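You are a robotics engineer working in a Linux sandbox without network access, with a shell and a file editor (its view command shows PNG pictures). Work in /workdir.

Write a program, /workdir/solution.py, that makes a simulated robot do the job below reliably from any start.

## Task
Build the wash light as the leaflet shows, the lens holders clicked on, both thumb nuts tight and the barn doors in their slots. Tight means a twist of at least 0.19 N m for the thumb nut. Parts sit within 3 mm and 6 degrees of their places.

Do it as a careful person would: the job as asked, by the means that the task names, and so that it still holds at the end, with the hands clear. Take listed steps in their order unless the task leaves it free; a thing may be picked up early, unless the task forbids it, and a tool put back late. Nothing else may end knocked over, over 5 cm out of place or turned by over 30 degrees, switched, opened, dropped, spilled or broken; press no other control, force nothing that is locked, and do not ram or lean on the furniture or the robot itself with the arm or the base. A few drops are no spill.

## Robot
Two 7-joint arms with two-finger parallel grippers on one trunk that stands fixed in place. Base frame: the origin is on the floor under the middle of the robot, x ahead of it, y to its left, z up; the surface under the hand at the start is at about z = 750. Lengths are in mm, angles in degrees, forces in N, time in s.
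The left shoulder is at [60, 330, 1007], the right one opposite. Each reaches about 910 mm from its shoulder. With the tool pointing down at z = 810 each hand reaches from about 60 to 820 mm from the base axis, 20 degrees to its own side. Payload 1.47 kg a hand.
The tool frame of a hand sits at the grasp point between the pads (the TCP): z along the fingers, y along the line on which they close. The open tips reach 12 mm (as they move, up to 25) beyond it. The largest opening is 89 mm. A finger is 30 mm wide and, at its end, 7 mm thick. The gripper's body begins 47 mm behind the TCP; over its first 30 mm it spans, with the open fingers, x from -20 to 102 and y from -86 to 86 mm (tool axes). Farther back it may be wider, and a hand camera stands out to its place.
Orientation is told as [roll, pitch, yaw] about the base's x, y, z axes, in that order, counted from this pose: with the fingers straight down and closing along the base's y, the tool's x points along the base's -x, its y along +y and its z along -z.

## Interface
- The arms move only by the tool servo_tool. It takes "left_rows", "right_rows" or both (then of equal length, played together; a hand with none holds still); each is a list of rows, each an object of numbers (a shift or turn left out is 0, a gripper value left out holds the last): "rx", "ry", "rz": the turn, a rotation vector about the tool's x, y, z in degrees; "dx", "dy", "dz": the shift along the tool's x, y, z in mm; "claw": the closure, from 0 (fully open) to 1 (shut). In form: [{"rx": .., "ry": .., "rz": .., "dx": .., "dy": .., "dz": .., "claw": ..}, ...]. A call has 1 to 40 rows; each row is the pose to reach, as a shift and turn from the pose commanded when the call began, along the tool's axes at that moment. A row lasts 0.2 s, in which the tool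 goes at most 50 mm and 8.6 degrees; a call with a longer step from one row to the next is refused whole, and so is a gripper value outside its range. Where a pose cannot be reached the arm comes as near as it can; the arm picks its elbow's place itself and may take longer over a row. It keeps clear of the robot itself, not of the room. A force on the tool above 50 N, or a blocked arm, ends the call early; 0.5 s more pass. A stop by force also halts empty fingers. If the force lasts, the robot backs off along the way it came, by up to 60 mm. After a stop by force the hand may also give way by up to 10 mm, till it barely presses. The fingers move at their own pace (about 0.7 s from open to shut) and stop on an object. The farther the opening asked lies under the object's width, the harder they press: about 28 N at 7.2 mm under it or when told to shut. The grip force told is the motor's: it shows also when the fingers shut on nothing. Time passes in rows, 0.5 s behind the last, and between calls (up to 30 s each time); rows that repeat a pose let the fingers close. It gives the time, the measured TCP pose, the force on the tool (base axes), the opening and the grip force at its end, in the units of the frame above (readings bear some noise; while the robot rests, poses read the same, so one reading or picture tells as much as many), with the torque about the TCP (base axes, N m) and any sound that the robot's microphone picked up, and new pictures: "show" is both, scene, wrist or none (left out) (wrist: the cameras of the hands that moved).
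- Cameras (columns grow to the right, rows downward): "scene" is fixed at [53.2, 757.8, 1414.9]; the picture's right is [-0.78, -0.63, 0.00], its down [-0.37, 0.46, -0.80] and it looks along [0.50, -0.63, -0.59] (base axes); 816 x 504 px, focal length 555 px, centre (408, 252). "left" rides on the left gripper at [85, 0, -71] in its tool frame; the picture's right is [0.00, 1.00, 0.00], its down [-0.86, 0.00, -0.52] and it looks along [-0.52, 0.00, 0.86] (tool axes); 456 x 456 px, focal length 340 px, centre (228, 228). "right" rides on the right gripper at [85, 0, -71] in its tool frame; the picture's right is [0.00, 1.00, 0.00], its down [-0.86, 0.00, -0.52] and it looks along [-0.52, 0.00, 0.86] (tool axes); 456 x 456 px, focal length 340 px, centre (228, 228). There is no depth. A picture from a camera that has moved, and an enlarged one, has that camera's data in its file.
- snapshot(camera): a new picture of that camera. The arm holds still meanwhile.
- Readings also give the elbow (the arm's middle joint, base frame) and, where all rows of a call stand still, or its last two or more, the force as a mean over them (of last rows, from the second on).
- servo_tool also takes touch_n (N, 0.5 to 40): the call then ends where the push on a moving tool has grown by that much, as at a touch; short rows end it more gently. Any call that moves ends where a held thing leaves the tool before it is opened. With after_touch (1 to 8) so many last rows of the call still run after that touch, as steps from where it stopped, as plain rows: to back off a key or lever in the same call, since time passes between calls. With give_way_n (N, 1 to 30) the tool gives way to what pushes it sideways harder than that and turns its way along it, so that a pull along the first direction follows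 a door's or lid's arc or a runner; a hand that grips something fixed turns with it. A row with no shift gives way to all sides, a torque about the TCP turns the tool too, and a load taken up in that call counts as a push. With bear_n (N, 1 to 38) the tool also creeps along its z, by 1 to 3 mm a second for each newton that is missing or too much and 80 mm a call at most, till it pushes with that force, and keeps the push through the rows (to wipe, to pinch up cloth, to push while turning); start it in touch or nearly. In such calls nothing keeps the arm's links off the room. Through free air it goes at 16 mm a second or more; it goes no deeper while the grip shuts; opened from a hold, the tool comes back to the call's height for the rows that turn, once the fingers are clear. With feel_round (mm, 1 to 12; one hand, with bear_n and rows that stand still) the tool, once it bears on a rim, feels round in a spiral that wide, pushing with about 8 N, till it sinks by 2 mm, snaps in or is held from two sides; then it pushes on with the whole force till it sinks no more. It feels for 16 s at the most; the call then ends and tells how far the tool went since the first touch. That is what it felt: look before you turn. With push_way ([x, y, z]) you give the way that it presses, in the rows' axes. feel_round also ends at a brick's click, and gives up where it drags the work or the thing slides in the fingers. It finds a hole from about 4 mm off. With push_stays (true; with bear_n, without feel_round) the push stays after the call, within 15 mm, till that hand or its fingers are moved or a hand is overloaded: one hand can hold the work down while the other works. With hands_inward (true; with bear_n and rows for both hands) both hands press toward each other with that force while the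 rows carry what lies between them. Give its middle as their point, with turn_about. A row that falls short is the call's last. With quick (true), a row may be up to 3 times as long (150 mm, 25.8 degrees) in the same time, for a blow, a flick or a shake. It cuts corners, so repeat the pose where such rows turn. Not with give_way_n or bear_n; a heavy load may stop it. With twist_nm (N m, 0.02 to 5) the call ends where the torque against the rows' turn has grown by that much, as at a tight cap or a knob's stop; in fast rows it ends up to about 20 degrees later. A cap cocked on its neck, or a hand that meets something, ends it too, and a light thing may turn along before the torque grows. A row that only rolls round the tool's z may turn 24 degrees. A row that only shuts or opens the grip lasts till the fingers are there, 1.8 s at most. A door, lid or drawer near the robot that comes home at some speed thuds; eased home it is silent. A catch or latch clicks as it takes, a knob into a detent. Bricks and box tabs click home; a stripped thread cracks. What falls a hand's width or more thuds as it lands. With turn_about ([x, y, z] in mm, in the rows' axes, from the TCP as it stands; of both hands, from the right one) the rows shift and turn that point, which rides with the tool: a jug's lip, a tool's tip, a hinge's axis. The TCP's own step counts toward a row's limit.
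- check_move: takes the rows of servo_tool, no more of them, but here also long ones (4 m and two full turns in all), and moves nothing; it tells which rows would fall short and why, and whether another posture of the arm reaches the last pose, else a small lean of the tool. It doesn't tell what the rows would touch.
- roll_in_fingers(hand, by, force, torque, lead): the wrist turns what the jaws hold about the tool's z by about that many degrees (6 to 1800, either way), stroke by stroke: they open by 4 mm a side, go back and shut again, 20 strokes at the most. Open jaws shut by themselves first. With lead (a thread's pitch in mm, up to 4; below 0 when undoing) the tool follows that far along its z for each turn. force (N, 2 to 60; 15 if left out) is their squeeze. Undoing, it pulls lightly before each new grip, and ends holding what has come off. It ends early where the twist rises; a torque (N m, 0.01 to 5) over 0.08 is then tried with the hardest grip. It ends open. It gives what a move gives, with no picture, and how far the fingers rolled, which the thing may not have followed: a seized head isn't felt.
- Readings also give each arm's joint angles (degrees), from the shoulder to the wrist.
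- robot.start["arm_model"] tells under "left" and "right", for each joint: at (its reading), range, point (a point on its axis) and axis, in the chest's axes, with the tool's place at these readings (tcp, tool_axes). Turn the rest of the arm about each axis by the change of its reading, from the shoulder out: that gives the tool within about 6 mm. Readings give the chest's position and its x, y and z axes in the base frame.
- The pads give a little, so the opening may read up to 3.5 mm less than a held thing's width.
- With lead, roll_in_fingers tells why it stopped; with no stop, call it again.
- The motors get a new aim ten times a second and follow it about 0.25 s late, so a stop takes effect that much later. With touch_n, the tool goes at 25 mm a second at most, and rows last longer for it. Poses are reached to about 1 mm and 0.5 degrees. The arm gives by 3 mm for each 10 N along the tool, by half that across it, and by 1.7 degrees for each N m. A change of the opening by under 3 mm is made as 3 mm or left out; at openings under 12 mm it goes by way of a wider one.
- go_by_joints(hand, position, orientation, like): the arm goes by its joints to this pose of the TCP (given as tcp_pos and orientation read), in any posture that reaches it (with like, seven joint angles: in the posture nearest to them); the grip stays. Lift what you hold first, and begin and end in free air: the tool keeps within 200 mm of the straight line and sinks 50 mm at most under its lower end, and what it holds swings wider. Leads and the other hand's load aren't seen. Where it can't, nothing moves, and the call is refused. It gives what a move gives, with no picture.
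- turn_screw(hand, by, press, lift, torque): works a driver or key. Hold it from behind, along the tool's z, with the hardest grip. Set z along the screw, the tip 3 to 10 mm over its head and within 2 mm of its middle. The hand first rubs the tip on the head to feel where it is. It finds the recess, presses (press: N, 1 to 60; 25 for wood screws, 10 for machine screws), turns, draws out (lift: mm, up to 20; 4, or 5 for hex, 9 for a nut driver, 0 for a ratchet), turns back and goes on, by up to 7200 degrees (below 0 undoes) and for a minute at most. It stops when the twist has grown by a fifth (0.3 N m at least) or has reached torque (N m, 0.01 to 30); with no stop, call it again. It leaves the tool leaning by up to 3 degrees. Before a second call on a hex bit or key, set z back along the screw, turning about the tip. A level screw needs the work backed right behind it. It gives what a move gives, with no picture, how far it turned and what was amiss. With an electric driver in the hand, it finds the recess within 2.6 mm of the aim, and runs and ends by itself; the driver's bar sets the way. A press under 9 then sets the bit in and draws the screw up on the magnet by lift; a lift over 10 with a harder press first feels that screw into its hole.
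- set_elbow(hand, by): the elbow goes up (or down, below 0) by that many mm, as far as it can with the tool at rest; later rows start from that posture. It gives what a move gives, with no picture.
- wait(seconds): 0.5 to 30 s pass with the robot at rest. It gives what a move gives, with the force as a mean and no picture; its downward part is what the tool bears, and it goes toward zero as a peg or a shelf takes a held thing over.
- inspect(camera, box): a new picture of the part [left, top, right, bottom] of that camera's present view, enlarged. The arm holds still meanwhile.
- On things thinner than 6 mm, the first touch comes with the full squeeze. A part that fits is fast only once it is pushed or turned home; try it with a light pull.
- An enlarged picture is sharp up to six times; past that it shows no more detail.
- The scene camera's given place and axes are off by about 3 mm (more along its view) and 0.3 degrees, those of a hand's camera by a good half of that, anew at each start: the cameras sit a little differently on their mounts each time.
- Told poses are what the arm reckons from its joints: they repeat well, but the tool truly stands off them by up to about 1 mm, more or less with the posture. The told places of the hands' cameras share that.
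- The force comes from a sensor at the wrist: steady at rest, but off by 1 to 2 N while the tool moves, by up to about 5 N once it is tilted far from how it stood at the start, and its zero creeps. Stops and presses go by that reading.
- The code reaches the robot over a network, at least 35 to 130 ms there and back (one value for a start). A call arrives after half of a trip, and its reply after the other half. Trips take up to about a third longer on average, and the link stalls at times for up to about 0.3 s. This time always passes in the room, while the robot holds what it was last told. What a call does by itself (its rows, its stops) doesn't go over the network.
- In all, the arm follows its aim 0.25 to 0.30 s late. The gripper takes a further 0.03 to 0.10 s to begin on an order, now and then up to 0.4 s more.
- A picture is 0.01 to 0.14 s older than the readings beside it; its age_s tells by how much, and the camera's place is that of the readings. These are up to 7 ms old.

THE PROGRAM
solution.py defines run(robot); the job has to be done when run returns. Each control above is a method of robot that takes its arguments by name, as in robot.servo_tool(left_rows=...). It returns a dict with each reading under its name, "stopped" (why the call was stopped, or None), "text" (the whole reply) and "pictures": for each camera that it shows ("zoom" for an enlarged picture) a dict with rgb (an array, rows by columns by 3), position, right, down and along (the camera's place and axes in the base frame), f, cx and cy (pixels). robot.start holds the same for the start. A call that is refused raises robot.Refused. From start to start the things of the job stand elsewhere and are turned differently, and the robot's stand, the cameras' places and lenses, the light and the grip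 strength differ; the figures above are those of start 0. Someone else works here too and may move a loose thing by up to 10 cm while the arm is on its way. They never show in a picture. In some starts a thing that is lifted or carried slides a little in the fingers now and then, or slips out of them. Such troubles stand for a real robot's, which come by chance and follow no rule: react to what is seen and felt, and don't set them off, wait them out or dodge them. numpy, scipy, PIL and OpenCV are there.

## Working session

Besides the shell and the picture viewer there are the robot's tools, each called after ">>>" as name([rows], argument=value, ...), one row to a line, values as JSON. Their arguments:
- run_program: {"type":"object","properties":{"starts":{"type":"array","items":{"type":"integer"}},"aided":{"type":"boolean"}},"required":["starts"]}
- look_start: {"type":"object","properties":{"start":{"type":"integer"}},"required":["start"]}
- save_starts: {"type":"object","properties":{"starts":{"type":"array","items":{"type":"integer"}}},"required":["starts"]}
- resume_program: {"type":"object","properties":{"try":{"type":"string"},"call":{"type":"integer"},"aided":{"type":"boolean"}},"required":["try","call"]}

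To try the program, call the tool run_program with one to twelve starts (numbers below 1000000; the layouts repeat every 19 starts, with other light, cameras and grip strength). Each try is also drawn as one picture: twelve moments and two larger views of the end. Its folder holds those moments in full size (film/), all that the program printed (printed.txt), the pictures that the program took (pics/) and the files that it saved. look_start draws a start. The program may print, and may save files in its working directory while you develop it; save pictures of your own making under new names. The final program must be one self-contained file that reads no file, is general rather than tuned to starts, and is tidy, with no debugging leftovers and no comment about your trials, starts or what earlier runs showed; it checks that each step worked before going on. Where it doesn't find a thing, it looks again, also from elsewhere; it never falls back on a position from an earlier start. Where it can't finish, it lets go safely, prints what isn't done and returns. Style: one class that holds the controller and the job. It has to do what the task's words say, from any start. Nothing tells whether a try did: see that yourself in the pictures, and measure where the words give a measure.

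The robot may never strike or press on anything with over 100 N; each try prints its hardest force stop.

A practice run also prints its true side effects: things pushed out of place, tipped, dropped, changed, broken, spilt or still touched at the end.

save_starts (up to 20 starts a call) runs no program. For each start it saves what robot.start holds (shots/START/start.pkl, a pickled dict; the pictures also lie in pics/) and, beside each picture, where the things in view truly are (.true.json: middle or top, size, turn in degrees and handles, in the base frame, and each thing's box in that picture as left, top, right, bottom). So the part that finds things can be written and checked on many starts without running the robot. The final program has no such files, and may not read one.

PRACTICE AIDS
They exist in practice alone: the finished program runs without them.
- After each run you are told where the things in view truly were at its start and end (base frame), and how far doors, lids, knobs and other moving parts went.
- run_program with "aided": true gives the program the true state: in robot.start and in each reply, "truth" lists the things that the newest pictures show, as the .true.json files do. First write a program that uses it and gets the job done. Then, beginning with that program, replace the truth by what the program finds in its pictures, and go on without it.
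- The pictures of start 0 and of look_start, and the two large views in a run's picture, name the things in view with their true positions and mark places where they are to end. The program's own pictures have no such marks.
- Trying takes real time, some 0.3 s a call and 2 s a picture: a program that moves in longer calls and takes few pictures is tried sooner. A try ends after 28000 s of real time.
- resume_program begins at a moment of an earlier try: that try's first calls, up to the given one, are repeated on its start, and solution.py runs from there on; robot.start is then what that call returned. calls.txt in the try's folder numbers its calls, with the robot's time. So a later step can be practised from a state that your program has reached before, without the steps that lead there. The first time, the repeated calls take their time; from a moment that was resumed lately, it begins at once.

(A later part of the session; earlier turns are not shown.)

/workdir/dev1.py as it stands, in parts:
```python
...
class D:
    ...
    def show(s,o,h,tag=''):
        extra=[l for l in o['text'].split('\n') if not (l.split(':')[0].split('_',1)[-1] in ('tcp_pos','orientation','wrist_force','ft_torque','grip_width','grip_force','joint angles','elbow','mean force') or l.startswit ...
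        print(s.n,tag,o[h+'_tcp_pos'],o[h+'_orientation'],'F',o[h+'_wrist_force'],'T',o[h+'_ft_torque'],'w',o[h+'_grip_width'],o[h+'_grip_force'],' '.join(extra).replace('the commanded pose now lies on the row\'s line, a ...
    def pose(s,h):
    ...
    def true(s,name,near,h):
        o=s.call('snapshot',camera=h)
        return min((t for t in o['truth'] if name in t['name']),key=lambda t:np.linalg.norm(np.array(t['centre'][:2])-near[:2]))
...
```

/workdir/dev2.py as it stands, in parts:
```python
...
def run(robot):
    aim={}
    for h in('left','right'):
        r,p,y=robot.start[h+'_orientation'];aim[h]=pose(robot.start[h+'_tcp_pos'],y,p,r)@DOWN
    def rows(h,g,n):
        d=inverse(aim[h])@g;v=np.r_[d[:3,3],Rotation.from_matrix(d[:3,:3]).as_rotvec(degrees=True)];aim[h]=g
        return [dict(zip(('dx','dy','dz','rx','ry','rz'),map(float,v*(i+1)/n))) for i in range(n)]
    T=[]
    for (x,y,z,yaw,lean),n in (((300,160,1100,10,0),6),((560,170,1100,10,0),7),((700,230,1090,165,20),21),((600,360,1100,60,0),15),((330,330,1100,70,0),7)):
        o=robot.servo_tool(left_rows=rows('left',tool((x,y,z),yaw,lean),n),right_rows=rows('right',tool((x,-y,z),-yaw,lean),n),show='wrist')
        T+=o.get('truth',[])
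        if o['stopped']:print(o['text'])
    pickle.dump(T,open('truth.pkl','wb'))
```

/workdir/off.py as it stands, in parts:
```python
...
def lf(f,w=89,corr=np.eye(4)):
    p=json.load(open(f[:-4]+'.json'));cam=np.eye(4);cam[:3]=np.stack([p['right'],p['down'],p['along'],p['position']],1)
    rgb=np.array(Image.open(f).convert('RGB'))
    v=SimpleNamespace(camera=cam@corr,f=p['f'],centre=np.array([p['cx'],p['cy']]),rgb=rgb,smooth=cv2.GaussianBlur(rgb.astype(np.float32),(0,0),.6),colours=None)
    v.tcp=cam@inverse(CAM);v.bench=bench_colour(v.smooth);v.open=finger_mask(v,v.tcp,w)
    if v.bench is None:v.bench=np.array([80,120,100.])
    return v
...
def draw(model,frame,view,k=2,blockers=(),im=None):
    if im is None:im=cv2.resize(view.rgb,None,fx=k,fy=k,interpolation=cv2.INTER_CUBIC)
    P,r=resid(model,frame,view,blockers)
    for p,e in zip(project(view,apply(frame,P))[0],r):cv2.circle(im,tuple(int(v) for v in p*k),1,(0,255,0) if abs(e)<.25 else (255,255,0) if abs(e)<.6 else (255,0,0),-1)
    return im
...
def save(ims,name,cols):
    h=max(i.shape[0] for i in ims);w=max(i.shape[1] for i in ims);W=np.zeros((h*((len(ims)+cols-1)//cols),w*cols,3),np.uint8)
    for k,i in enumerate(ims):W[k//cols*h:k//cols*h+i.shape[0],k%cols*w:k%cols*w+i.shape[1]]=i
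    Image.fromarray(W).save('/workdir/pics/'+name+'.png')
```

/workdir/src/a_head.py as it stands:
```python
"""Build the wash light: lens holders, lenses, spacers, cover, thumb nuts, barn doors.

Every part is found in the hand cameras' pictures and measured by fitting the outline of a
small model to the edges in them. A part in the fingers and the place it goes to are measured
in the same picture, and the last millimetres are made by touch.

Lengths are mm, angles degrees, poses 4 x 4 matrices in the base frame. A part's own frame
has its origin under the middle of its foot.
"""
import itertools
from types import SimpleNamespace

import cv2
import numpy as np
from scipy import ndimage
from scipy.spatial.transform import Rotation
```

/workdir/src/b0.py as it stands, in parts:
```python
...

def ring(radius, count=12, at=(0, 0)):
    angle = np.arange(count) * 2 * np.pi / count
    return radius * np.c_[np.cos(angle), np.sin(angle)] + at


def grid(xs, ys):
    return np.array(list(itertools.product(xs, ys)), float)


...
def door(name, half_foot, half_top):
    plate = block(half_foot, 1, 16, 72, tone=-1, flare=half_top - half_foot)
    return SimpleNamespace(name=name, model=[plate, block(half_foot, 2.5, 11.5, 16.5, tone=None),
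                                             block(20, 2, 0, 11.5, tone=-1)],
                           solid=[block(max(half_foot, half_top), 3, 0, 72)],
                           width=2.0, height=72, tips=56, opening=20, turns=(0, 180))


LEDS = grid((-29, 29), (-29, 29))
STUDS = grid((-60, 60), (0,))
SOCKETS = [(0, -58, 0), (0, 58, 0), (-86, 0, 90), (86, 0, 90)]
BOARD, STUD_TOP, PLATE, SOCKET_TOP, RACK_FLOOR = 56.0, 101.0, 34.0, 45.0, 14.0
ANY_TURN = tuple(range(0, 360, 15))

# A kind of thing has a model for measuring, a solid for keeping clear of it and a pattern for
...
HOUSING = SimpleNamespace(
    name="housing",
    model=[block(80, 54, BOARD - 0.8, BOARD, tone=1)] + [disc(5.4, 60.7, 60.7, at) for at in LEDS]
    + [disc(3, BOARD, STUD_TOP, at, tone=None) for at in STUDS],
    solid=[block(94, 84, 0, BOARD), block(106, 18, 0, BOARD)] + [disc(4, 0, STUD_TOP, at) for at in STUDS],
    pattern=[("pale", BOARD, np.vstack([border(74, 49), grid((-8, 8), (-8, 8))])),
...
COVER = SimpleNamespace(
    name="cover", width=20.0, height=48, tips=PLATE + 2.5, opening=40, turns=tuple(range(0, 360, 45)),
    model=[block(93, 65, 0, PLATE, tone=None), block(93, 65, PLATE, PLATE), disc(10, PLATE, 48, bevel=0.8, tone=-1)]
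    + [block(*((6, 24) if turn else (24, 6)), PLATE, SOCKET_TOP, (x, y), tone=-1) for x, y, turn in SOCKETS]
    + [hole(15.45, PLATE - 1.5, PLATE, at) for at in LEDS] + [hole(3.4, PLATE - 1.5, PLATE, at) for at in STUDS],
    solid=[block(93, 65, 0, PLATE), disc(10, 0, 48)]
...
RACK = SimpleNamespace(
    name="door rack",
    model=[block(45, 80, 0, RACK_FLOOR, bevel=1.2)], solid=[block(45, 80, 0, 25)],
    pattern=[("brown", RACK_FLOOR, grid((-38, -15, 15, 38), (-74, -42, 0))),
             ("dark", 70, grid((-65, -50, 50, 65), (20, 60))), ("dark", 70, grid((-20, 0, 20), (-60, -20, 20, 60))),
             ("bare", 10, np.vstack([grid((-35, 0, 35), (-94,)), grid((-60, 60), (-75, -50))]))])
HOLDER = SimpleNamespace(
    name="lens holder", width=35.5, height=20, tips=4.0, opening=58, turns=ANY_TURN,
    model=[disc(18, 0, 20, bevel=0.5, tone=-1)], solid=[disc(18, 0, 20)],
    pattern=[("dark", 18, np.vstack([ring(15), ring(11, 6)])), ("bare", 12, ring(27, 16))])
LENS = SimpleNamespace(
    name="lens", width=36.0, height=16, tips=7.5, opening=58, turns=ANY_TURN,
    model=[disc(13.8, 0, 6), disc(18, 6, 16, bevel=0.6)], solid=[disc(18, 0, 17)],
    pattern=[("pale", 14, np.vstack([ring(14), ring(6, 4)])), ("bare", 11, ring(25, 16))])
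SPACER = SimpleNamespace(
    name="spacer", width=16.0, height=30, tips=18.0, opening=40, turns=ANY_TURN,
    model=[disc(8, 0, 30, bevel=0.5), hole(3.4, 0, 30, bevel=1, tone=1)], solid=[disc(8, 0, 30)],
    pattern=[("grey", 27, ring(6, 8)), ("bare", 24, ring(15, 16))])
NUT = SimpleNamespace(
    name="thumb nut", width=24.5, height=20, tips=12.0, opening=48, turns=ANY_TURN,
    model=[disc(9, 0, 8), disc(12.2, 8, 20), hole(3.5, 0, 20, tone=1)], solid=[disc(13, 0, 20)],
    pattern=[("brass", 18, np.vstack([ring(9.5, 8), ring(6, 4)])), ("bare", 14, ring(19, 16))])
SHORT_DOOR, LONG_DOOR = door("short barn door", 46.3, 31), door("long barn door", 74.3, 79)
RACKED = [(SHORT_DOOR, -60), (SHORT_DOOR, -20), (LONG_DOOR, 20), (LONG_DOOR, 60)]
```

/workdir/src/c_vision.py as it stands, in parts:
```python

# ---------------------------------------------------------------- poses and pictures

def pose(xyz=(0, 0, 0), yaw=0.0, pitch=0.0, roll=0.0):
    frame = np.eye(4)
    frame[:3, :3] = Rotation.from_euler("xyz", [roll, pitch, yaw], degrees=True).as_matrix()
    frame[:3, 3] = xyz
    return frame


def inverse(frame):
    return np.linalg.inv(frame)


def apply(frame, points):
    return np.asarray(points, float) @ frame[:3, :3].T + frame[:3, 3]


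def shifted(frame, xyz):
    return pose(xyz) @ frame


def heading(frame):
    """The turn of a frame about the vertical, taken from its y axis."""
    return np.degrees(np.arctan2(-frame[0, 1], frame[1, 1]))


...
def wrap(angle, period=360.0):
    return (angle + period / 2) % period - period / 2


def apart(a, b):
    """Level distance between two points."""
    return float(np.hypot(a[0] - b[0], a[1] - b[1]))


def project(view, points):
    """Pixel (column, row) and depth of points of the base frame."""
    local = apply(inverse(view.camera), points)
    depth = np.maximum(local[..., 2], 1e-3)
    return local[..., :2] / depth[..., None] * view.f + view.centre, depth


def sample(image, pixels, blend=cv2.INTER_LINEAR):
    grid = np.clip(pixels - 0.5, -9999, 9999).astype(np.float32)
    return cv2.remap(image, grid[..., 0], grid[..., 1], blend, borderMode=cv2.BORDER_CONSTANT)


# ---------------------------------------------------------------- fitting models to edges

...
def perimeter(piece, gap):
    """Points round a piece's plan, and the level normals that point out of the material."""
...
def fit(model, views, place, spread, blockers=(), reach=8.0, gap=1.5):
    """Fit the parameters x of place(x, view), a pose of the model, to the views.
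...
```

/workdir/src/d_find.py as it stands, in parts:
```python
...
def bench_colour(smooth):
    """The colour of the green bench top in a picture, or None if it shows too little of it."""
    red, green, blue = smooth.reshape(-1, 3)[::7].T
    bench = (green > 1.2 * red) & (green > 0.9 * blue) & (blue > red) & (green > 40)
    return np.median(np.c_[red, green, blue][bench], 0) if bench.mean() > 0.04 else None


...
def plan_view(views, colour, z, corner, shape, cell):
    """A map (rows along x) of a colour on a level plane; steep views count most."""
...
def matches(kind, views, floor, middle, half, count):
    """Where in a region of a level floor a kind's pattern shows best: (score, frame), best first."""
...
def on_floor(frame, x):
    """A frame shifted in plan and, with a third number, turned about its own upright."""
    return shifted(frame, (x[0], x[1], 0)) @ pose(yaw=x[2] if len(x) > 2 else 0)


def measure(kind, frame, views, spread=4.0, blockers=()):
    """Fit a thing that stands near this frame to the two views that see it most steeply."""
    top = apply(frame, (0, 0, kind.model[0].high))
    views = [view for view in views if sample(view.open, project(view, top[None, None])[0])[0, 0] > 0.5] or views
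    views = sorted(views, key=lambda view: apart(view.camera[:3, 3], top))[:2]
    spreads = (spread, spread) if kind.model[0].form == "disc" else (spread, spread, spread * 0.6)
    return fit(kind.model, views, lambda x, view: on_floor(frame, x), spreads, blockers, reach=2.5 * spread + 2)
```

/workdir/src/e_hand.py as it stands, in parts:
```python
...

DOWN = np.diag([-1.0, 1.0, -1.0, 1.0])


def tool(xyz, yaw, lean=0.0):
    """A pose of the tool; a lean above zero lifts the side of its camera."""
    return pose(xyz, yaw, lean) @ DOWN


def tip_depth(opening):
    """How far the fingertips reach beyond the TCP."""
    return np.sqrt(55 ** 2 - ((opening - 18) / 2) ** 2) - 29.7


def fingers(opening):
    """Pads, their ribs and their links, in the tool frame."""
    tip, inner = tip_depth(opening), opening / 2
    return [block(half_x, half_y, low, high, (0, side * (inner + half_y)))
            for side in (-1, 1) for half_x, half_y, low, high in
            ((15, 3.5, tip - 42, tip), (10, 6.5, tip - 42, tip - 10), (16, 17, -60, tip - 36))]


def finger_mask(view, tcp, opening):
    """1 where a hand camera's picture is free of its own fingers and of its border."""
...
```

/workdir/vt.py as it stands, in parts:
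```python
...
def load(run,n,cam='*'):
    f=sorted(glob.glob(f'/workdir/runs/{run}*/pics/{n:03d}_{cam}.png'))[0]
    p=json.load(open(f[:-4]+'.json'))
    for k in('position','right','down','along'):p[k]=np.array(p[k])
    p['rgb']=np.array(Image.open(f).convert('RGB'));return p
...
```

View /workdir/pics/a.png

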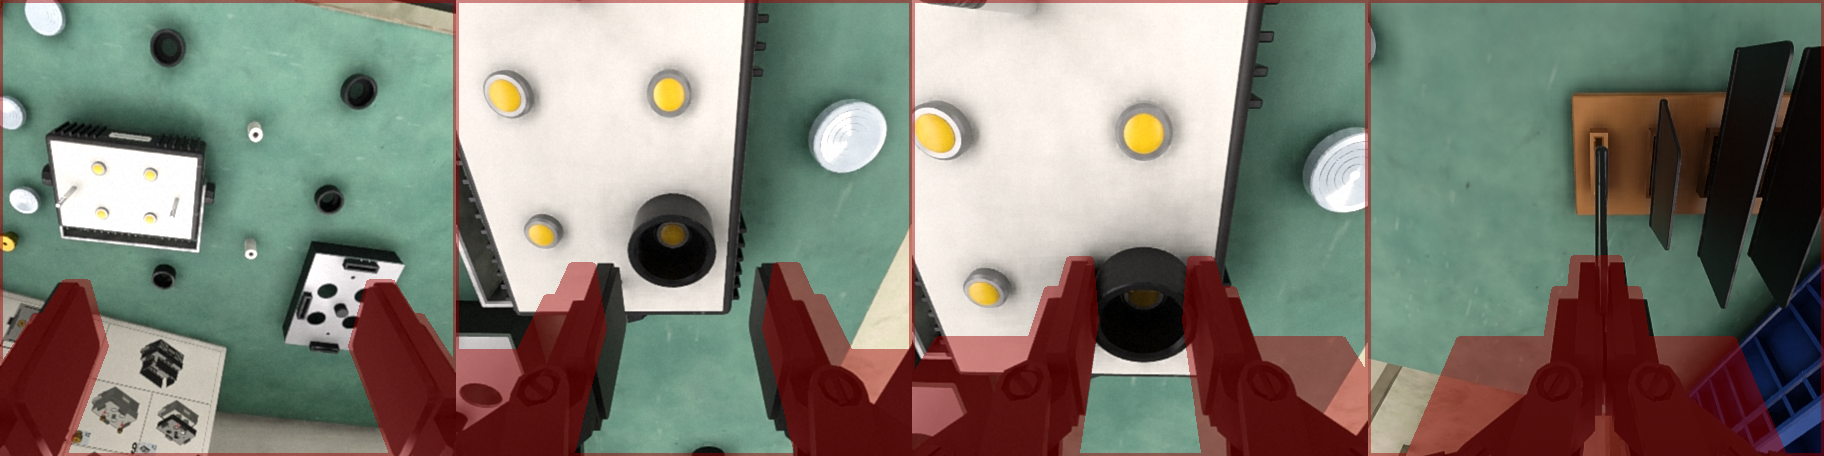

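```bash
cd /workdir && python3 - <<'E'
s=open('src/b0.py').read()
s=s.replace('''width=2.0, height=72, tips=56, opening=20, turns=(0, 180))''','''width=2.0, tips=56.0, opening=20, entry=11.0, turns=HALF_TURN, symmetry=HALF_TURN)''')
s=s.replace('''ANY_TURN = tuple(range(0, 360, 15))
''','''COVER_FOOT = 54.0
ANY_TURN, HALF_TURN = tuple(range(0, 360, 15)), (0, 180)
''')
s=s.replace('width=20.0, height=48, tips=PLATE + 2.5, opening=40, turns=tuple(range(0, 360, 45)),','width=20.0, tips=PLATE + 2.5, opening=40, entry=15.0, turns=ANY_TURN, symmetry=HALF_TURN,')
s=s.replace('width=35.5, height=20, tips=4.0, opening=58, turns=ANY_TURN,','width=35.5, tips=4.5, opening=54, entry=5.0, turns=ANY_TURN, symmetry=ANY_TURN,')
s=s.replace('width=36.0, height=16, tips=7.5, opening=58, turns=ANY_TURN,','width=36.0, tips=7.5, opening=54, entry=6.0, turns=ANY_TURN, symmetry=ANY_TURN,')
s=s.replace('width=16.0, height=30, tips=18.0, opening=40, turns=ANY_TURN,','width=16.0, tips=18.0, opening=36, entry=45.0, turns=ANY_TURN, symmetry=ANY_TURN,')
s=s.replace('width=24.5, height=20, tips=12.0, opening=48, turns=ANY_TURN,','width=24.5, tips=12.5, opening=44, entry=13.0, turns=ANY_TURN, symmetry=ANY_TURN,')
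open('src/b0.py','w').write(s)
s=open('src/d_find.py').read()
s=s[:s.index('def measure(')]+'''def measure(kind, frame, views, spread=4.0, blockers=()):
    """Fit a thing that stands near this frame: the best fit of the views that see it most steeply."""
    top = apply(frame, (0, 0, kind.model[0].high))
    views = [view for view in views if sample(view.open, project(view, top[None, None])[0])[0, 0] > 0.5] or views
    views = sorted(views, key=lambda view: apart(view.camera[:3, 3], top))[:3]
    spreads = (spread, spread) if kind.model[0].form == "disc" else (spread, spread, spread * 0.6)
    fits = [fit(kind.model, [view], lambda x, _: on_floor(frame, x), spreads, blockers, reach=2.5 * spread + 2)
            for view in views]
    return max(fits, key=lambda found: found.support * min(found.count, 40))
'''
open('src/d_find.py','w').write(s)
s=open('src/e_hand.py').read()
s=s.replace("((15, 3.5, tip - 42, tip), (10, 6.5, tip - 42, tip - 10), (16, 17, -60, tip - 36))","((15, 3.5, tip - 42, tip), (13, 6.5, tip - 42, tip - 10), (16, 13, -60, tip - 36))")
s+='''

def underside(opening):
    """Points (tool frame) that span the hand's lower faces, with a margin under the body."""
    points = [np.c_[grid(np.linspace(-box.a, box.a, 7), np.linspace(-box.b, box.b, 3) + box.y), [box.high] * 21]
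              for box in fingers(opening)]
    for xs, z in ((np.linspace(-22, 104, 16), -41), (np.linspace(-55, 115, 12), -72)):
        plan = grid(xs, np.linspace(-86, 86, 21))
        points.append(np.c_[plan, np.full(len(plan), z)])
    return np.vstack(points)


def hull_points(solid):
    """Points round the foot and the top of each piece of a solid."""
    return [np.vstack([np.c_[plan, np.full(len(plan), z)] for z in (piece.low, piece.high)])
            for piece in solid for plan in [perimeter(piece, 4)[0]]]


def grip_on(kind, lean):
    """The tool's pose in the frame of a part that it holds with this lean."""
    slope, tip = np.radians(lean), tip_depth(kind.width)
    floor = PLATE if kind is COVER else 0
    tips = max(kind.tips, floor + 2.5 + 15 * abs(np.sin(slope)))
    return tool((0, 0, tips + 5 / np.cos(slope)), 0, lean) @ pose((0, 0, 5 - tip))


def between(start, goal, share):
    """The pose at this share of the straight way from one pose to another."""
    turn = Rotation.from_matrix(start[:3, :3].T @ goal[:3, :3]).as_rotvec()
    frame = shifted(start, share * (goal[:3, 3] - start[:3, 3]))
    frame[:3, :3] = start[:3, :3] @ Rotation.from_rotvec(share * turn).as_matrix()
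    return frame


def difference(start, goal):
    """Shift (mm) and turn (degrees) from one pose to another, along the axes of the first."""
    change = inverse(start) @ goal
    return change[:3, 3], Rotation.from_matrix(change[:3, :3]).as_rotvec(degrees=True)


def spare_reach(hand, frame):
    """How much farther the arm could stretch at this pose of its tool."""
    axis = frame[:3, 2]
    arm = frame[:3, 3] - 247 * axis - SHOULDERS[hand]
    along = arm @ axis
    return 649 - np.hypot(np.linalg.norm(arm - along * axis) - 76, along)


def bearing(hand, frame):
    x, y, _ = frame[:3, 3] - SHOULDERS[hand]
    return np.degrees(np.arctan2(y, x))


def wrist_turn(hand, frame):
    """About how far the last joint is from the middle of its range."""
    return wrap(heading(frame) - bearing(hand, frame) - 180)


def within_reach(hand, frame, spare=10.0):
    """The pose, drawn toward the shoulder as far as it must be."""
    inward = -pose(yaw=bearing(hand, frame))[:3, 0]
    for _ in range(60):
        if spare_reach(hand, frame) >= spare:
            break
        frame = shifted(frame, 3 * inward)
    return frame


def sweep(hand, start, goal):
    """Poses from start to goal that swing about the shoulder and keep the last joint in range."""
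    ends = [(apart(frame[:3, 3], SHOULDERS[hand]), bearing(hand, frame), wrist_turn(hand, frame), frame[2, 3])
            for frame in (start, goal)]
    leans = [pose(yaw=-heading(frame)) @ shifted(frame, -frame[:3, 3]) for frame in (start, goal)]
    turned = abs(ends[1][1] + ends[1][2] - ends[0][1] - ends[0][2])
    count = int(max(apart(start[:3, 3], goal[:3, 3]) / 25, turned / 7.5)) + 1
    path = []
    for share in np.linspace(0, 1, count + 1):
        radius, way, turn, z = np.multiply(ends[0], 1 - share) + np.multiply(ends[1], share)
        x, y, _ = SHOULDERS[hand] + radius * pose(yaw=way)[:3, 0]
        path.append(pose((x, y, z), way + turn + 180) @ between(*leans, share))
    return path


# ---------------------------------------------------------------- a map of heights

CELL, CORNER, SHAPE = 2.0, np.array([0.0, -800.0]), (550, 800)
MARGINS = (2, 4, 6, 10, 14)


def cells(points):
    index = np.rint((np.asarray(points)[..., :2] - CORNER) / CELL).astype(int)
    return np.clip(index[..., 0], 0, SHAPE[0] - 1), np.clip(index[..., 1], 0, SHAPE[1] - 1)


def grown(chart, margin):
    size = 2 * int(margin / CELL) + 1
    return cv2.dilate(chart, cv2.getStructuringElement(cv2.MORPH_ELLIPSE, (size, size)))


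def with_things(heights, things):
    """A map of heights with the solids of these things added."""
    heights = heights.copy()
    for thing in things:
        for points in hull_points(thing.kind.solid):
            points, mask = apply(thing.frame, points), np.zeros(SHAPE, np.uint8)
            cv2.fillConvexPoly(mask, cv2.convexHull(np.stack(cells(points)[::-1], 1).astype(np.int32)), 1)
            heights[mask > 0] = np.maximum(heights[mask > 0], points[:, 2].max())
    return heights


def backdrop(views, floor, things):
    """The bench's free top, and the heights of what stands behind it: a bin, the leaning leaflet."""
    bare = (plan_view(views, "bare", floor, CORNER, SHAPE, CELL) > 0.25).astype(np.float32)
    taken = with_things(np.zeros(SHAPE, np.float32), things) > 0
    top = ndimage.binary_opening(bare > 0, iterations=3) | taken
    last = SHAPE[0] - np.argmax(top[::-1], 0)
    heights = np.clip((np.arange(SHAPE[0])[:, None] - last) * CELL * 1.45, 0, 270)
    blue = ndimage.binary_opening(plan_view(views, "blue", floor, CORNER, SHAPE, CELL) > 0.4, iterations=5)
    heights = np.maximum(heights, 135 * grown(blue.astype(np.float32), 8))
    return ndimage.binary_fill_holes(top), (floor + heights).astype(np.float32)
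'''
s=s.replace('''DOWN = np.diag([-1.0, 1.0, -1.0, 1.0])
''','''DOWN = np.diag([-1.0, 1.0, -1.0, 1.0])
SHOULDERS = {"left": np.array([60.0, 330.0, 1007.0]), "right": np.array([60.0, -330.0, 1007.0])}
SIDES = {"left": 1, "right": -1}
''')
open('src/e_hand.py','w').write(s)
E
cat > src/f_robot.py <<'E'


# ---------------------------------------------------------------- the controller and the job

class Setback(Exception):
    """A step did not work; it can be tried again."""


class WashLight:
    SURVEY = ((300, 160, 1100, 10, 0), (560, 170, 1100, 10, 0), (700, 230, 1090, 165, 20),
              (600, 360, 1100, 60, 0), (330, 330, 1100, 70, 0))
    LEANS = (0, 8, -8, 16, -16, 24, 32)
    LOOK = 65.0

    def __init__(self, robot):
        self.robot, self.readings = robot, dict(robot.start)
        self.mounts = {hand: np.eye(4) for hand in SIDES}
        self.bench = {hand: np.array([80.0, 118.0, 102.0]) for hand in SIDES}
        self.floor = 750.0
        self.top, self.ground = None, np.full(SHAPE, self.floor, np.float32)
        self.housing = self.rack = self.held = None
        self.loose, self.built, self.shunned = [], [], []
        self.parked = set()

    # ------------------------------------------------------------ readings and moves

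    def call(self, control, **arguments):
        reply = getattr(self.robot, control)(**arguments)
        self.readings.update(reply)
        return reply

    def tcp(self, hand):
        roll, pitch, yaw = self.readings[hand + "_orientation"]
        return pose(self.readings[hand + "_tcp_pos"], yaw, pitch, roll) @ DOWN

    def opening(self, hand):
        return self.readings[hand + "_grip_width"]

    def holds(self, hand):
        return self.held is not None and self.held.hand == hand

    def play(self, hand, rows, **options):
        """Run rows; a part that has left the fingers meanwhile is a setback."""
        reply = self.call("servo_tool", **{hand + "_rows": rows}, **options)
        if self.holds(hand) and abs(self.opening(hand) - self.held.width) > min(3.0, 0.6 * self.held.width):
            self.held = None
            raise Setback("it slipped out of the fingers")
        return reply

    def move(self, hand, goals, step=40.0, opening=None, **options):
        """Go straight through these poses; tells whether the move was stopped."""
        poses, here, turned = [], self.tcp(hand), 0.0
        for goal in goals:
            shift, turn = (np.linalg.norm(part) for part in difference(here, goal))
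            count = int(max(shift / step, turn / 7.6)) + 1
            poses += [between(here, goal, (i + 1) / count) for i in range(count)]
            here, turned = goal, turned + turn
        size = 20 if turned > 150 else 40
        grip = {} if opening is None else {"claw": closure(opening)}
        for first in range(0, len(poses), size):
            chunk = poses[first:first + size]
            if first and np.linalg.norm(difference(self.tcp(hand), poses[first - 1])[0]) > 8:
                return self.move(hand, [within_reach(hand, goal) for goal in poses[first:]], step, opening, **options)
            rows = [dict(zip(("dx", "dy", "dz", "rx", "ry", "rz"), map(float, np.r_[difference(self.tcp(hand), goal)])),
                         **grip) for goal in chunk]
            if self.play(hand, rows, **options)["stopped"]:
                return True
        return False

    def rise(self, hand, by, step=30.0):
        self.move(hand, [within_reach(hand, shifted(self.tcp(hand), (0, 0, by)), 2)], step)

    def set_fingers(self, hand, opening):
        return self.call("servo_tool", **{hand + "_rows": [{"claw": closure(opening)}]})

    def release(self, hand):
        width, self.held = self.held.width, None
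        self.set_fingers(hand, width + 6)

    def travel(self, hand, goal, opening=None):
        """Go to a pose through free air, no higher than needed to clear what stands on the way."""
        other = next(name for name in SIDES if name != hand)
        self.parked.discard(hand)
        path = sweep(hand, self.tcp(hand), goal)
        points = underside(self.opening(hand))
        if opening is not None:
            points = np.vstack([points, underside(opening)])
        if self.holds(hand):
            points = np.vstack([points, apply(self.held.frame, np.vstack(hull_points(self.held.kind.solid)))])
        heights = grown(self.heights(), 24)
        needed = [frame[2, 3] + 14 + np.max(heights[cells(placed)] - placed[:, 2])
                  for frame in path for placed in [apply(frame, points)]]
        needed = ndimage.maximum_filter1d(np.maximum(needed, [frame[2, 3] for frame in path]), 3)
        needed = np.minimum(np.maximum.accumulate(needed), np.maximum.accumulate(needed[::-1])[::-1])
        path = [within_reach(hand, shifted(frame, (0, 0, z - frame[2, 3]))) for frame, z in zip(path, needed)]
        if self.move(hand, [path[0], *path, path[-1], goal], 30.0 if self.holds(hand) else 40.0, opening):
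            raise Setback("the arm was stopped on its way")
        if not self.at(hand, goal, 1.5):
            self.move(hand, [goal])
        if not self.at(hand, goal, 4.0):
            self.shunned.append((hand, goal))
            raise Setback("the arm does not get there")

    def at(self, hand, goal, tolerance):
        shift, turn = difference(self.tcp(hand), goal)
        return np.linalg.norm(shift) < tolerance and np.linalg.norm(turn) < tolerance / 2

    def park(self, hand):
        if hand not in self.parked:
            self.travel(hand, tool((290, 560 * SIDES[hand], 1040), 110 * SIDES[hand]))
            self.parked.add(hand)

    def take_turn(self, hand):
        """Get the other arm out of this one's way."""
        self.park(next(other for other in SIDES if other != hand))

    # ------------------------------------------------------------ looking

    def view(self, hand, picture):
        camera = np.eye(4)
        camera[:3] = np.stack([picture[key] for key in ("right", "down", "along", "position")], 1)
        smooth = cv2.GaussianBlur(np.asarray(picture["rgb"], np.float32), (0, 0), 0.6)
        bench = bench_colour(smooth)
        self.bench[hand] = self.bench[hand] if bench is None else bench
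        view = SimpleNamespace(hand=hand, told=camera, camera=camera @ self.mounts[hand], f=picture["f"],
                               centre=np.array([picture["cx"], picture["cy"]]), smooth=smooth,
                               bench=self.bench[hand], colours=None, tcp=self.tcp(hand))
        view.open = finger_mask(view, view.tcp, self.opening(hand))
        return view

    def look(self, hand):
        return self.view(hand, self.call("snapshot", camera=hand)["pictures"][hand])

    def overview(self):
        """Pictures of the whole bench from high up."""
        views = []
        for hand, side in SIDES.items():
            self.take_turn(hand)
            for x, y, z, yaw, lean in self.SURVEY:
                self.travel(hand, tool((x, side * y, z), side * yaw, lean), 89)
                views.append(self.look(hand))
        return views

    def calibrate(self, hand):
        """Find how the camera truly sits on its hand by looking at the housing from four sides."""
        self.take_turn(hand)
        spot = within_reach(hand, tool(apply(self.housing, (0, 0, BOARD + 130)), 0), 25)
        turns = sorted((-140, -50, 40, 130), key=lambda turn: turn * wrist_turn(hand, self.tcp(hand)), reverse=True)
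        views = []
        for turn in turns:
            self.travel(hand, tool(spot[:3, 3], bearing(hand, spot) + 180 + turn))
            views.append(self.look(hand))
        housing = self.find_one(HOUSING, views, self.housing[:3, 3], (130, 130))

        def place(x, view):
            mount = pose(x[4:7], *x[7:10])
            return view.told @ inverse(mount) @ inverse(view.told) @ pose(x[:3]) @ housing @ pose(yaw=x[3])

        found = fit(HOUSING.model, views, place, (2, 2, 1, 1, 1.7, 1.7, 1.7, 0.17, 0.17, 0.17), gap=2.5)
        print("calib", hand, found.x.round(2), round(found.support, 2))  #DEV
        if found.support < 0.6:
            raise Setback("the housing looks different from side to side")
        self.mounts[hand] = pose(found.x[4:7], *found.x[7:10])
        self.housing = on_floor(housing, found.x[[0, 1, 3]])

    def find_one(self, kind, views, middle=(530, 50), half=(380, 620), floor=None):
        """The frame of the housing, the cover or the rack."""
        for _, frame in matches(kind, views, self.floor if floor is None else floor, middle, half, 3):
            found = measure(kind, frame, views, blockers=self.screens(kind, frame))
            if found.support > 0.55:
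                return found.frame
        raise Setback("the %s is not to be seen" % kind.name)

    def screens(self, kind, frame):
        """What hides parts of the rack or of the housing that stands at this frame."""
        if kind is RACK:
            return [(door.model, frame @ pose((0, y, RACK_FLOOR))) for door, y in RACKED]
        return []

    def find_small(self, kind, views, middle, half, count):
        """Frames of the parts of a kind that stand free on the bench, the surest first."""
        others = [thing for thing in self.things() if thing.kind is not kind or thing not in self.loose]
        heights = with_things(self.ground, [thing for thing in others if thing.kind.model[0].form == "block"])
        found = []
        for score, frame in matches(kind, views, self.floor, middle, half, count + 6):
            if score > 0.35 and heights[cells(frame[:3, 3])] < self.floor + 5:
                fitted = measure(kind, frame, views)
                if fitted.support > 0.6 and score + fitted.support > 1.2:
                    found.append((score + fitted.support, fitted.frame))
        return [frame for _, frame in sorted(found, key=lambda match: -match[0])[:count]]

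    def take_stock(self, views):
        """Find everything that is not built in yet."""
        self.rack = self.find_one(RACK, views)
        self.loose = [thing_of(door, self.rack @ pose((0, y, RACK_FLOOR))) for door, y in RACKED]
        if self.missing(COVER):
            self.loose.append(thing_of(COVER, self.find_one(COVER, views)))
        if self.top is None:
            self.top, self.ground = backdrop(views, self.floor, self.things())
        for kind in (HOLDER, LENS, SPACER, NUT):
            frames = self.find_small(kind, views, (530, 50), (380, 620), self.missing(kind))
            self.loose += [thing_of(kind, frame) for frame in frames]
        print("stock", [(t.kind.name[-6:], *t.frame[:2, 3].round().astype(int).tolist()) for t in self.loose])  #DEV

    def missing(self, kind):
        return sum(wanted is kind for wanted, _ in STEPS[len(self.built):])

    def things(self):
        """All that stands on the bench."""
        things = [thing_of(kind, frame) for kind, frame in ((HOUSING, self.housing), (RACK, self.rack))
                  if frame is not None]
        return things + self.loose + [thing_of(kind, self.housing @ seat) for kind, seat in self.built]

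    def heights(self, without=None):
        return with_things(self.ground, [thing for thing in self.things() if thing is not without])

    # ------------------------------------------------------------ choosing how to hold a part

    def rate(self, hand, goal, points, charts, lift):
        """How good a pose of the tool is for working; below -100 if it will not do."""
        spare = min(spare_reach(hand, goal), spare_reach(hand, shifted(goal, (0, 0, lift))))
        turn, radius = abs(wrist_turn(hand, goal)), apart(goal[:3, 3], SHOULDERS[hand])
        if spare < 7 or turn > 155:
            return -1000.0
        placed = apply(goal, points)
        index = cells(placed)
        room = sum(bool(np.all(placed[:, 2] > chart[index])) for chart in charts)
        shunned = sum(name == hand and apart(frame[:3, 3], goal[:3, 3]) < 30
                      and abs(wrap(heading(frame) - heading(goal))) < 50 for name, frame in self.shunned)
        if room == 0:
            return -1000.0
        return (3 * np.sqrt(room) - max(0, 40 - spare) / 15 - max(0, 300 - radius) / 25
                - max(0, turn - 120) / 25 - 5 * shunned)

    def charts(self, without=None):
        heights = self.heights(without)
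        return [grown(heights, margin) for margin in MARGINS]

    def put_poses(self, hand, kind, seat, grip, charts):
        """For each turn of the grip about the seat's upright: the tool's pose, and how good it is."""
        points, rated = underside(kind.width + 6), {}
        drop = SPACER_DROP if kind is SPACER else 0
        inward = self.housing[:2, 3] - seat[:2, 3]
        for turn in kind.turns:
            goal = seat @ pose((0, 0, drop), turn) @ grip
            sight = goal[:2, 0] @ inward / max(np.linalg.norm(inward), 20)
            rated[turn] = self.rate(hand, goal, points, charts, 50) + 1.2 * sight
        return rated

    def choose(self, kind, seat):
        """The best part, hand, grip and turns for filling a seat; with no seat, for picking up."""
        options = []
        seat_charts = self.charts()
        puts = {}
        for thing in (thing for thing in self.loose if thing.kind is kind):
            charts, points = self.charts(thing), underside(kind.opening)
            for hand, lean in itertools.product(SIDES, self.LEANS):
                if seat is not None and lean and kind is NUT:
                    continue
                grip = grip_on(kind, lean)
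                if (hand, lean) not in puts:
                    puts[hand, lean] = (dict.fromkeys(kind.turns, 0.0) if seat is None
                                        else self.put_poses(hand, kind, seat, grip, seat_charts))
                for turn in kind.turns:
                    put = max(((turn + more) % 360 for more in kind.symmetry), key=puts[hand, lean].get)
                    goal = thing.frame @ pose(yaw=turn) @ grip
                    score = (self.rate(hand, goal, points, charts, self.LOOK) + puts[hand, lean][put]
                             - abs(lean) / 5 - 0.5 * (hand in self.parked)
                             - abs(wrap(heading(goal) - heading(self.tcp(hand)))) / 400)
                    options.append((score, SimpleNamespace(thing=thing, hand=hand, grip=grip, lean=lean, turn=turn, put=put)))
        score, best = max(options, key=lambda option: option[0], default=(-1000, None))
        return best if score > -100 else None
E
python3 - <<'E'
s=open('/workdir/src/b0.py').read()
s+='''

# The leaflet's steps: which kind of part goes where in the housing's frame.
STEPS = ([(HOLDER, pose((*at, BOARD))) for at in LEDS] + [(LENS, pose((*at, BOARD + 14))) for at in LEDS]
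         + [(SPACER, pose((*at, BOARD))) for at in STUDS] + [(COVER, pose((0, 0, COVER_FOOT)))]
         + [(NUT, pose((*at, COVER_FOOT + PLATE))) for at in STUDS]
         + [(SHORT_DOOR if turn else LONG_DOOR, pose((x, y, COVER_FOOT + PLATE), turn)) for x, y, turn in SOCKETS])
SPACER_DROP = 15.0
'''
open('/workdir/src/b0.py','w').write(s)
s=open('/workdir/src/e_hand.py').read()
s=s.replace('''def tip_depth(''','''def closure(opening):
    return float(np.interp(opening, (0, 17.8, 36, 48.6, 61.9, 88.9), (1, 0.8, 0.6, 0.45, 0.3, 0)))


def tip_depth(''')
s=s.replace('''def with_things(''','''def thing_of(kind, frame):
    return SimpleNamespace(kind=kind, frame=frame)


def with_things(''')
open('/workdir/src/e_hand.py','w').write(s)
s=open('/workdir/src/c_vision.py').read()
assert 'view.rgb' not in s
E
```

```text
(no output)
```

```bash
cd /workdir && python3 - <<'E'
s=open('/workdir/src/f_robot.py').read()
s=s.replace('''        others = [thing for thing in self.things() if thing.kind is not kind or thing not in self.loose]
        heights = with_things(self.ground, [thing for thing in others if thing.kind.model[0].form == "block"])
''','''        heights = with_things(self.ground, [thing for thing in self.things() if thing.kind.model[0].form == "block"])
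''')
open('/workdir/src/f_robot.py','w').write(s)
E
cat > src/g_job.py <<'E'

    # ------------------------------------------------------------ picking a part up

    def spot(self, hand, thing):
        """Measure a loose thing from close by. If it has been moved, note where it is now."""
        kind, view = thing.kind, self.look(hand)
        if kind in (SHORT_DOOR, LONG_DOOR):
            return self.spot_door(thing, view)
        found = measure(kind, thing.frame, [view], 3.0)
        print("  spot", found.x.round(1), round(found.support, 2), found.count)  #DEV
        if found.support > 0.65 and found.count > 25:
            thing.frame = found.frame
            return
        self.loose = [other for other in self.loose if other is not thing]
        raise Setback("it is not where it was")

    def spot_door(self, thing, view):
        doors = [(other.kind.model, other.frame) for other in self.loose if other.kind.turns is HALF_TURN]
        found = measure(RACK, self.rack, [view], 3.0, doors)
        print("  rack", found.x.round(1), round(found.support, 2), found.count)  #DEV
        if found.support < 0.5:
            raise Setback("the rack is not where it was")
        for other in self.loose:
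            if other.kind.turns is HALF_TURN:
                other.frame = found.frame @ inverse(self.rack) @ other.frame
        self.rack = found.frame

    def fetch(self, choice):
        hand, thing, kind = choice.hand, choice.thing, choice.thing.kind
        grip = pose(yaw=choice.turn) @ choice.grip
        self.take_turn(hand)
        self.travel(hand, shifted(thing.frame @ grip, (0, 0, self.LOOK)), kind.opening)
        self.spot(hand, thing)
        goal = thing.frame @ grip
        if self.move(hand, [shifted(goal, (0, 0, 35)), goal], 5.0, touch_n=6):
            self.rise(hand, self.LOOK)
            raise Setback("the fingers met something on their way down")
        self.set_fingers(hand, 0)
        self.log(hand, "grip")  #DEV
        self.loose = [other for other in self.loose if other is not thing]
        if abs(self.opening(hand) - kind.width) > min(3.0, 0.6 * kind.width):
            self.set_fingers(hand, kind.opening)
            self.rise(hand, self.LOOK)
            raise Setback("the fingers did not get it")
        frame = inverse(self.tcp(hand)) @ thing.frame
        frame[1, 3] = 0
        self.held = SimpleNamespace(hand=hand, kind=kind, frame=frame, width=self.opening(hand))
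        self.rise(hand, 25, 5.0)
        self.measure_held(self.look(hand))

    def measure_held(self, view):
        """Find how the part sits between the fingers."""
        held = self.held
        if held.kind.turns is HALF_TURN:
            return
        pivot = pose((0, 0, tip_depth(held.width) - 5))

        def place(x, _):
            return view.tcp @ pivot @ pose(x[:3], x[5], x[3], x[4]) @ inverse(pivot) @ held.frame

        spread = (1.0, 0.5, 0.7, 1.0, 0.5, 1.0) if held.kind is COVER else (1.0, 0.5, 0.5, 0.3, 0.01, 0.01)
        found = fit(held.kind.model, [view], place, spread, reach=5.0, gap=1.0)
        print("  held", found.x.round(2), round(found.support, 2), found.count)  #DEV
        held.frame = inverse(view.tcp) @ found.frame

    # ------------------------------------------------------------ putting a part in its place

    def measure_work(self, view):
        """Fit the housing with what is built on it; tells whether that worked."""
        model, screens = list(HOUSING.model), []
        for kind, seat in self.built:
            if kind is COVER:
                model, screens = raised(COVER.model, seat), []
            elif kind is HOLDER:
                model += raised(HOLDER.model, seat)
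            else:
                screens.append((kind.model, self.housing @ seat))
        if self.holds(view.hand):
            screens.append((self.held.kind.model, view.tcp @ self.held.frame))
        found = fit(model, [view], lambda x, _: pose(x[:3]) @ self.housing @ pose(yaw=x[3]),
                    (2.0, 2.0, 1.0, 1.0), screens, reach=7.0)
        print("  work", found.x.round(2), round(found.support, 2), found.count, found.error.round(2))  #DEV
        if found.support > 0.55 and found.count > 40:
            self.housing = found.frame
            return True
        return False

    def height_over(self, hand, seat):
        """How far the foot of the held part is above its seat."""
        return (self.tcp(hand) @ self.held.frame)[2, 3] - (self.housing @ seat)[2, 3]

    def downward(self, hand):
        return [float(value) for value in -self.tcp(hand)[2, :3]]

    def bear(self, hand, force, rows, **options):
        reply = self.play(hand, [{"dz": 0.0}] * rows, bear_n=force, push_way=self.downward(hand), **options)
        self.log(hand, "bear", reply)  #DEV
        return reply

    def install(self, choice, seat):
        hand, kind = choice.hand, self.held.kind
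        seat = seat @ pose(yaw=choice.put - choice.turn)

        def goal(height):
            return shifted(self.housing @ seat @ inverse(self.held.frame), (0, 0, height))

        self.travel(hand, goal(kind.entry + 12))
        view = self.look(hand)
        self.measure_held(view)
        if kind is not COVER and not self.measure_work(view):
            raise Setback("the housing is not where it was")
        self.move(hand, [goal(kind.entry + 4)], 4.0)
        depth = SPACER_DROP if kind is SPACER else -1.5
        self.move(hand, [goal(depth)], 1.5, touch_n=4)
        self.log(hand, "down %.1f off %s" % (self.height_over(hand, seat), (inverse(self.housing @ seat) @ self.tcp(hand) @ self.held.frame)[:2, 3].round(1)))  #DEV
        if kind is HOLDER:
            reply = self.bear(hand, 20, 12, give_way_n=2)
            if not reply.get("heard"):
                self.bear(hand, 20, 10, feel_round=3)
        elif kind is NUT:
            for _ in range(5):
                reply = self.call("roll_in_fingers", hand=hand, by=1800, lead=1.0, torque=0.3)
                self.log(hand, "roll %.1f" % self.height_over(hand, seat), reply)  #DEV
                if "rose" in reply["text"] or "tight" in reply["text"]:
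                    break
        elif self.height_over(hand, seat) > depth + 4:
            self.bear(hand, 8, 10, feel_round=3)
        print("  end %.1f" % self.height_over(hand, seat))  #DEV
        self.release(hand)
        self.rise(hand, 45)
        self.built.append(STEPS[len(self.built)])
        self.measure_work(self.look(hand))

    # ------------------------------------------------------------ the job

    def prepare(self):
        views = self.overview()
        self.housing = self.find_one(HOUSING, views)
        for hand in reversed(SIDES):
            self.calibrate(hand)
        for view in views:
            view.camera = view.told @ self.mounts[view.hand]
        self.take_stock(views)

    def build(self):
        if self.housing is None:
            self.prepare()
        while len(self.built) < len(STEPS):
            kind, seat = STEPS[len(self.built)]
            self.mark()  #DEV
            choice = self.choose(kind, self.housing @ seat)
            print(len(self.built), kind.name, choice.hand, choice.thing.frame[:2, 3].round(), choice.lean, choice.turn, choice.put)  #DEV
            if kind is COVER:
                self.take_turn(choice.hand)
                self.travel(choice.hand, shifted(self.housing @ seat @ pose(yaw=choice.put) @ choice.grip, (0, 0, 30)))
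                self.measure_work(self.look(choice.hand))
            self.fetch(choice)
            self.install(choice, seat)


def run(robot):
    WashLight(robot).build()
E
python3 - <<'E'
s=open('/workdir/src/b0.py').read()
s=s.replace('''def ring(''','''def raised(model, frame):
    """A model shifted to a frame's origin."""
    x, y, z = frame[:3, 3]
    return [piece(p.form, p.a, p.b, p.low + z, p.high + z, (p.x + x, p.y + y), p.bevel, p.tone) for p in model]


def ring(''')
open('/workdir/src/b0.py','w').write(s)
s=open('/workdir/src/g_job.py').read()
s=s.replace('kind in (SHORT_DOOR, LONG_DOOR)','kind.turns is HALF_TURN')
open('/workdir/src/g_job.py','w').write(s)
E
cat > dev_tail.py <<'E'


import pickle, base64, time, traceback
np.set_printoptions(precision=2, suppress=True, linewidth=200)
KINDS = {k.name: k for k in (HOUSING, COVER, RACK, HOLDER, LENS, SPACER, NUT, SHORT_DOOR, LONG_DOOR)}
_call = WashLight.call
def call(self, control, **a):
    self.n = getattr(self, "n", 0) + 1
    r = _call(self, control, **a)
    if r.get("stopped") and "touch_n" not in a or r.get("heard"):
        print("   [%d] %s stopped=%s heard=%s" % (self.n, control, r.get("stopped"), r.get("heard")))
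    if "truth" in r and control == "snapshot":
        self.truth = r["truth"]
    LOG.append((self.n, control, {k: (v if not k.endswith("rows") else len(v)) for k, v in a.items()}, r["text"], r.get("truth")))
    return r
LOG = []
WashLight.call = call
def log(self, hand, tag, reply=None):
    o = self.readings
    extra = ""
    if reply:
        extra = " ".join(l for l in reply["text"].split("\n") if not (l.split(":")[0].split("_", 1)[-1] in ("tcp_pos", "orientation", "wrist_force", "ft_torque", "grip_width", "grip_force", "joint angles", "elbow", "mean force") or l.startswith(("clock", "chest", "left joints allow", "right joints allow", "stops so far"))))
    print("  [%d]" % self.n, tag, o[hand + "_tcp_pos"], "F", o[hand + "_wrist_force"], "w", o[hand + "_grip_width"], extra[:400])
WashLight.log = log
def mark(self):
    state = dict(mounts=self.mounts, housing=self.housing, rack=self.rack, parked=self.parked, floor=self.floor,
                 loose=[(t.kind.name, t.frame) for t in self.loose], built=len(self.built), n=getattr(self, "n", 0),
                 top=self.top, ground=self.ground.astype(np.int16))
    import zlib
    open("state_%02d.pkl" % len(self.built), "wb").write(zlib.compress(pickle.dumps(state)))
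    print("mark", len(self.built), "call", state["n"], "t", self.readings["clock"])
WashLight.mark = mark
def restore(w, blob):
    import zlib
    s = pickle.loads(zlib.decompress(base64.b64decode(blob)))
    w.mounts, w.housing, w.rack, w.parked, w.floor, w.top, w.n = s["mounts"], s["housing"], s["rack"], s["parked"], s["floor"], s["top"], s["n"]
    w.ground = s["ground"].astype(np.float32)
    w.loose = [thing_of(KINDS[n], f) for n, f in s["loose"]]
    w.built = STEPS[:s["built"]]
def run(robot):
    w = WashLight(robot)
    if STATE:
        restore(w, STATE)
    try:
        EXPERIMENT(w)
    except Exception:
        print(traceback.format_exc()[-1200:])
    pickle.dump(LOG, open("log.pkl", "wb"))
def EXPERIMENT(w):
    w.build()
E
cat > build.py <<'E'
"""python3 build.py final | dev [state file] [experiment file]"""
import sys,glob,base64,re
src=''.join(open(f).read() for f in sorted(glob.glob('/workdir/src/*.py')))
if sys.argv[1]=='final':
    src=''.join(l for l in src.splitlines(True) if '#DEV' not in l)
else:
    src+=open('/workdir/dev_tail.py').read()
    st=[a for a in sys.argv[2:] if a.endswith('.pkl')]
    src+='STATE=%r\n'%(base64.b64encode(open(st[0],'rb').read()).decode() if st else None)
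    for a in sys.argv[2:]:
        if a.endswith('.py'):src+=open(a).read()
open('/workdir/solution.py','w').write(src);compile(src,'s','exec');print(len(src.splitlines()),'lines')
E
sed -i "s/src=''.join(.*/src=''.join(open(f).read() for f in sorted(glob.glob('\/workdir\/src\/*.py')))/" off.py
cat > t3.py <<'E'
exec(open('off.py').read())
for d in sorted(glob.glob('runs/00[89]_*')):
    V=[lf(f) for f in sorted(glob.glob(d+'/pics/*.png')) if 'scene' not in f];t0=time.time()
    w=WashLight(SimpleNamespace(start=pickle.load(open('shots/0/start.pkl','rb'))))
    w.housing=w.find_one(HOUSING,V)
    import io,contextlib
    with contextlib.redirect_stdout(io.StringIO()):w.take_stock(V)
    s=d[-2:]+' n=%d '%len(w.loose)
    for kind,seat in STEPS:
        c=w.choose(kind,w.housing@seat)
        if c is None:
            c=w.choose(kind,None);s+=' RELAY' if c else ' NONE'
        if c:
            s+=' %s%s'%(c.hand[0],c.lean or '');w.loose=[t for t in w.loose if t is not c.thing]
        w.built.append((kind,seat))
    print(s,round(time.time()-t0,1))
E
python3 t3.py
```

```text
Traceback (most recent call last):
  File "/workdir/t3.py", line 1, in <module>
    exec(open('off.py').read())
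    ~~~~^^^^^^^^^^^^^^^^^^^^^^^
  File "<string>", line 4, in <module>
  File "<string>", line 124, in <module>
NameError: name 'pose' is not defined
```

```bash
cd /workdir && python3 - <<'E'
s=open('src/c_vision.py').read()
i=s.index('# ---------------------------------------------------------------- fitting models')
open('src/a_poses.py','w').write(s[:i].rstrip()+'\n')
open('src/c_vision.py','w').write('\n\n'+s[i:])
E
python3 t3.py
```

```text
19 n=17  l l l l l l l r r l l r l r r r r 4.4
24 n=17  r r r8 l24 r r r r r r l24 r RELAY r8 r r16 r r-16 4.0
30 n=17  l r l l l r r r8 l-8 l l RELAY r l r8 r l32 r 4.4
20 n=17  r r r l l l l l16 r l l r l r r r r 4.4
21 n=17  l r l l l r l r r l24 l r RELAY r24 r24 r r r16 4.2
22 n=17  l l l l l r r r8 l NONE l r l r8 r r l8 4.4
23 n=17  r l r r l l l l l l l l l r r8 r l8 4.3
25 n=17  l l l r l l r l l l l8 l l r r16 l16 r 4.3
26 n=17  r l l l l l l l l l l l l r8 l16 r l8 4.2
27 n=17  r r r l r r r r l r l l r r r r r 4.3
28 n=17  r r r l l r r l r r l l r r r r r 4.2
29 n=17  r l r r l l l r l l l l l r r r r 4.3
31 n=17  l l l l l r r NONE l8 l16 l r RELAY r8 r r l l 4.4
32 n=17  r l l l l l r r r r l r l r r l r 4.2
33 n=17  l l l8 l16 l l32 r8 l24 l l8 l l RELAY l8 r8 r32 l32 r 4.0
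```

```bash
cd /workdir && cat > t4.py <<'E'
exec(open('off.py').read())
ims=[]
for s in (22,31,33):
    d=glob.glob(f'runs/00[89]_start{s}')[0]
    V=[lf(f) for f in sorted(glob.glob(d+'/pics/*.png')) if 'scene' not in f]
    w=WashLight(SimpleNamespace(start=pickle.load(open('shots/0/start.pkl','rb'))))
    w.housing=w.find_one(HOUSING,V);w.take_stock(V)
    h=w.heights();im=cv2.applyColorMap(np.clip((h-750)*1.6,0,255).astype(np.uint8),cv2.COLORMAP_JET)[...,::-1].copy();im[~w.top]//=2
    ims.append(im[80:,100:750])
save(ims,'a',3)
E
python3 t4.py
```

```text
stock [('n door', 531, -207), ('n door', 569, -220), ('n door', 606, -234), ('n door', 644, -247), ('cover', 661, 416), ('holder', 686, 188), ('holder', 551, 251), ('holder', 473, 268), ('holder', 685, 124), ('lens', 494, -86), ('lens', 600, -95), ('lens', 727, -33), ('lens', 350, -125), ('spacer', 491, 354), ('spacer', 451, 39), ('mb nut', 414, -19), ('mb nut', 421, 120)]
stock [('n door', 430, -189), ('n door', 467, -203), ('n door', 505, -217), ('n door', 542, -231), ('cover', 629, 388), ('holder', 702, 226), ('holder', 444, 254), ('holder', 450, 364), ('holder', 679, 73), ('lens', 685, -256), ('lens', 443, 118), ('lens', 368, -25), ('lens', 677, -58), ('spacer', 462, -86), ('spacer', 732, -1), ('mb nut', 758, -98), ('mb nut', 662, -115)]
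stock [('n door', 603, -240), ('n door', 643, -240), ('n door', 683, -240), ('n door', 723, -241), ('cover', 657, 402), ('holder', 789, 179), ('holder', 529, 383), ('holder', 440, 92), ('holder', 784, 277), ('lens', 741, -118), ('lens', 528, -328), ('lens', 497, -37), ('lens', 788, 6), ('spacer', 477, 231), ('spacer', 533, 189), ('mb nut', 570, -134), ('mb nut', 632, -71)]
```

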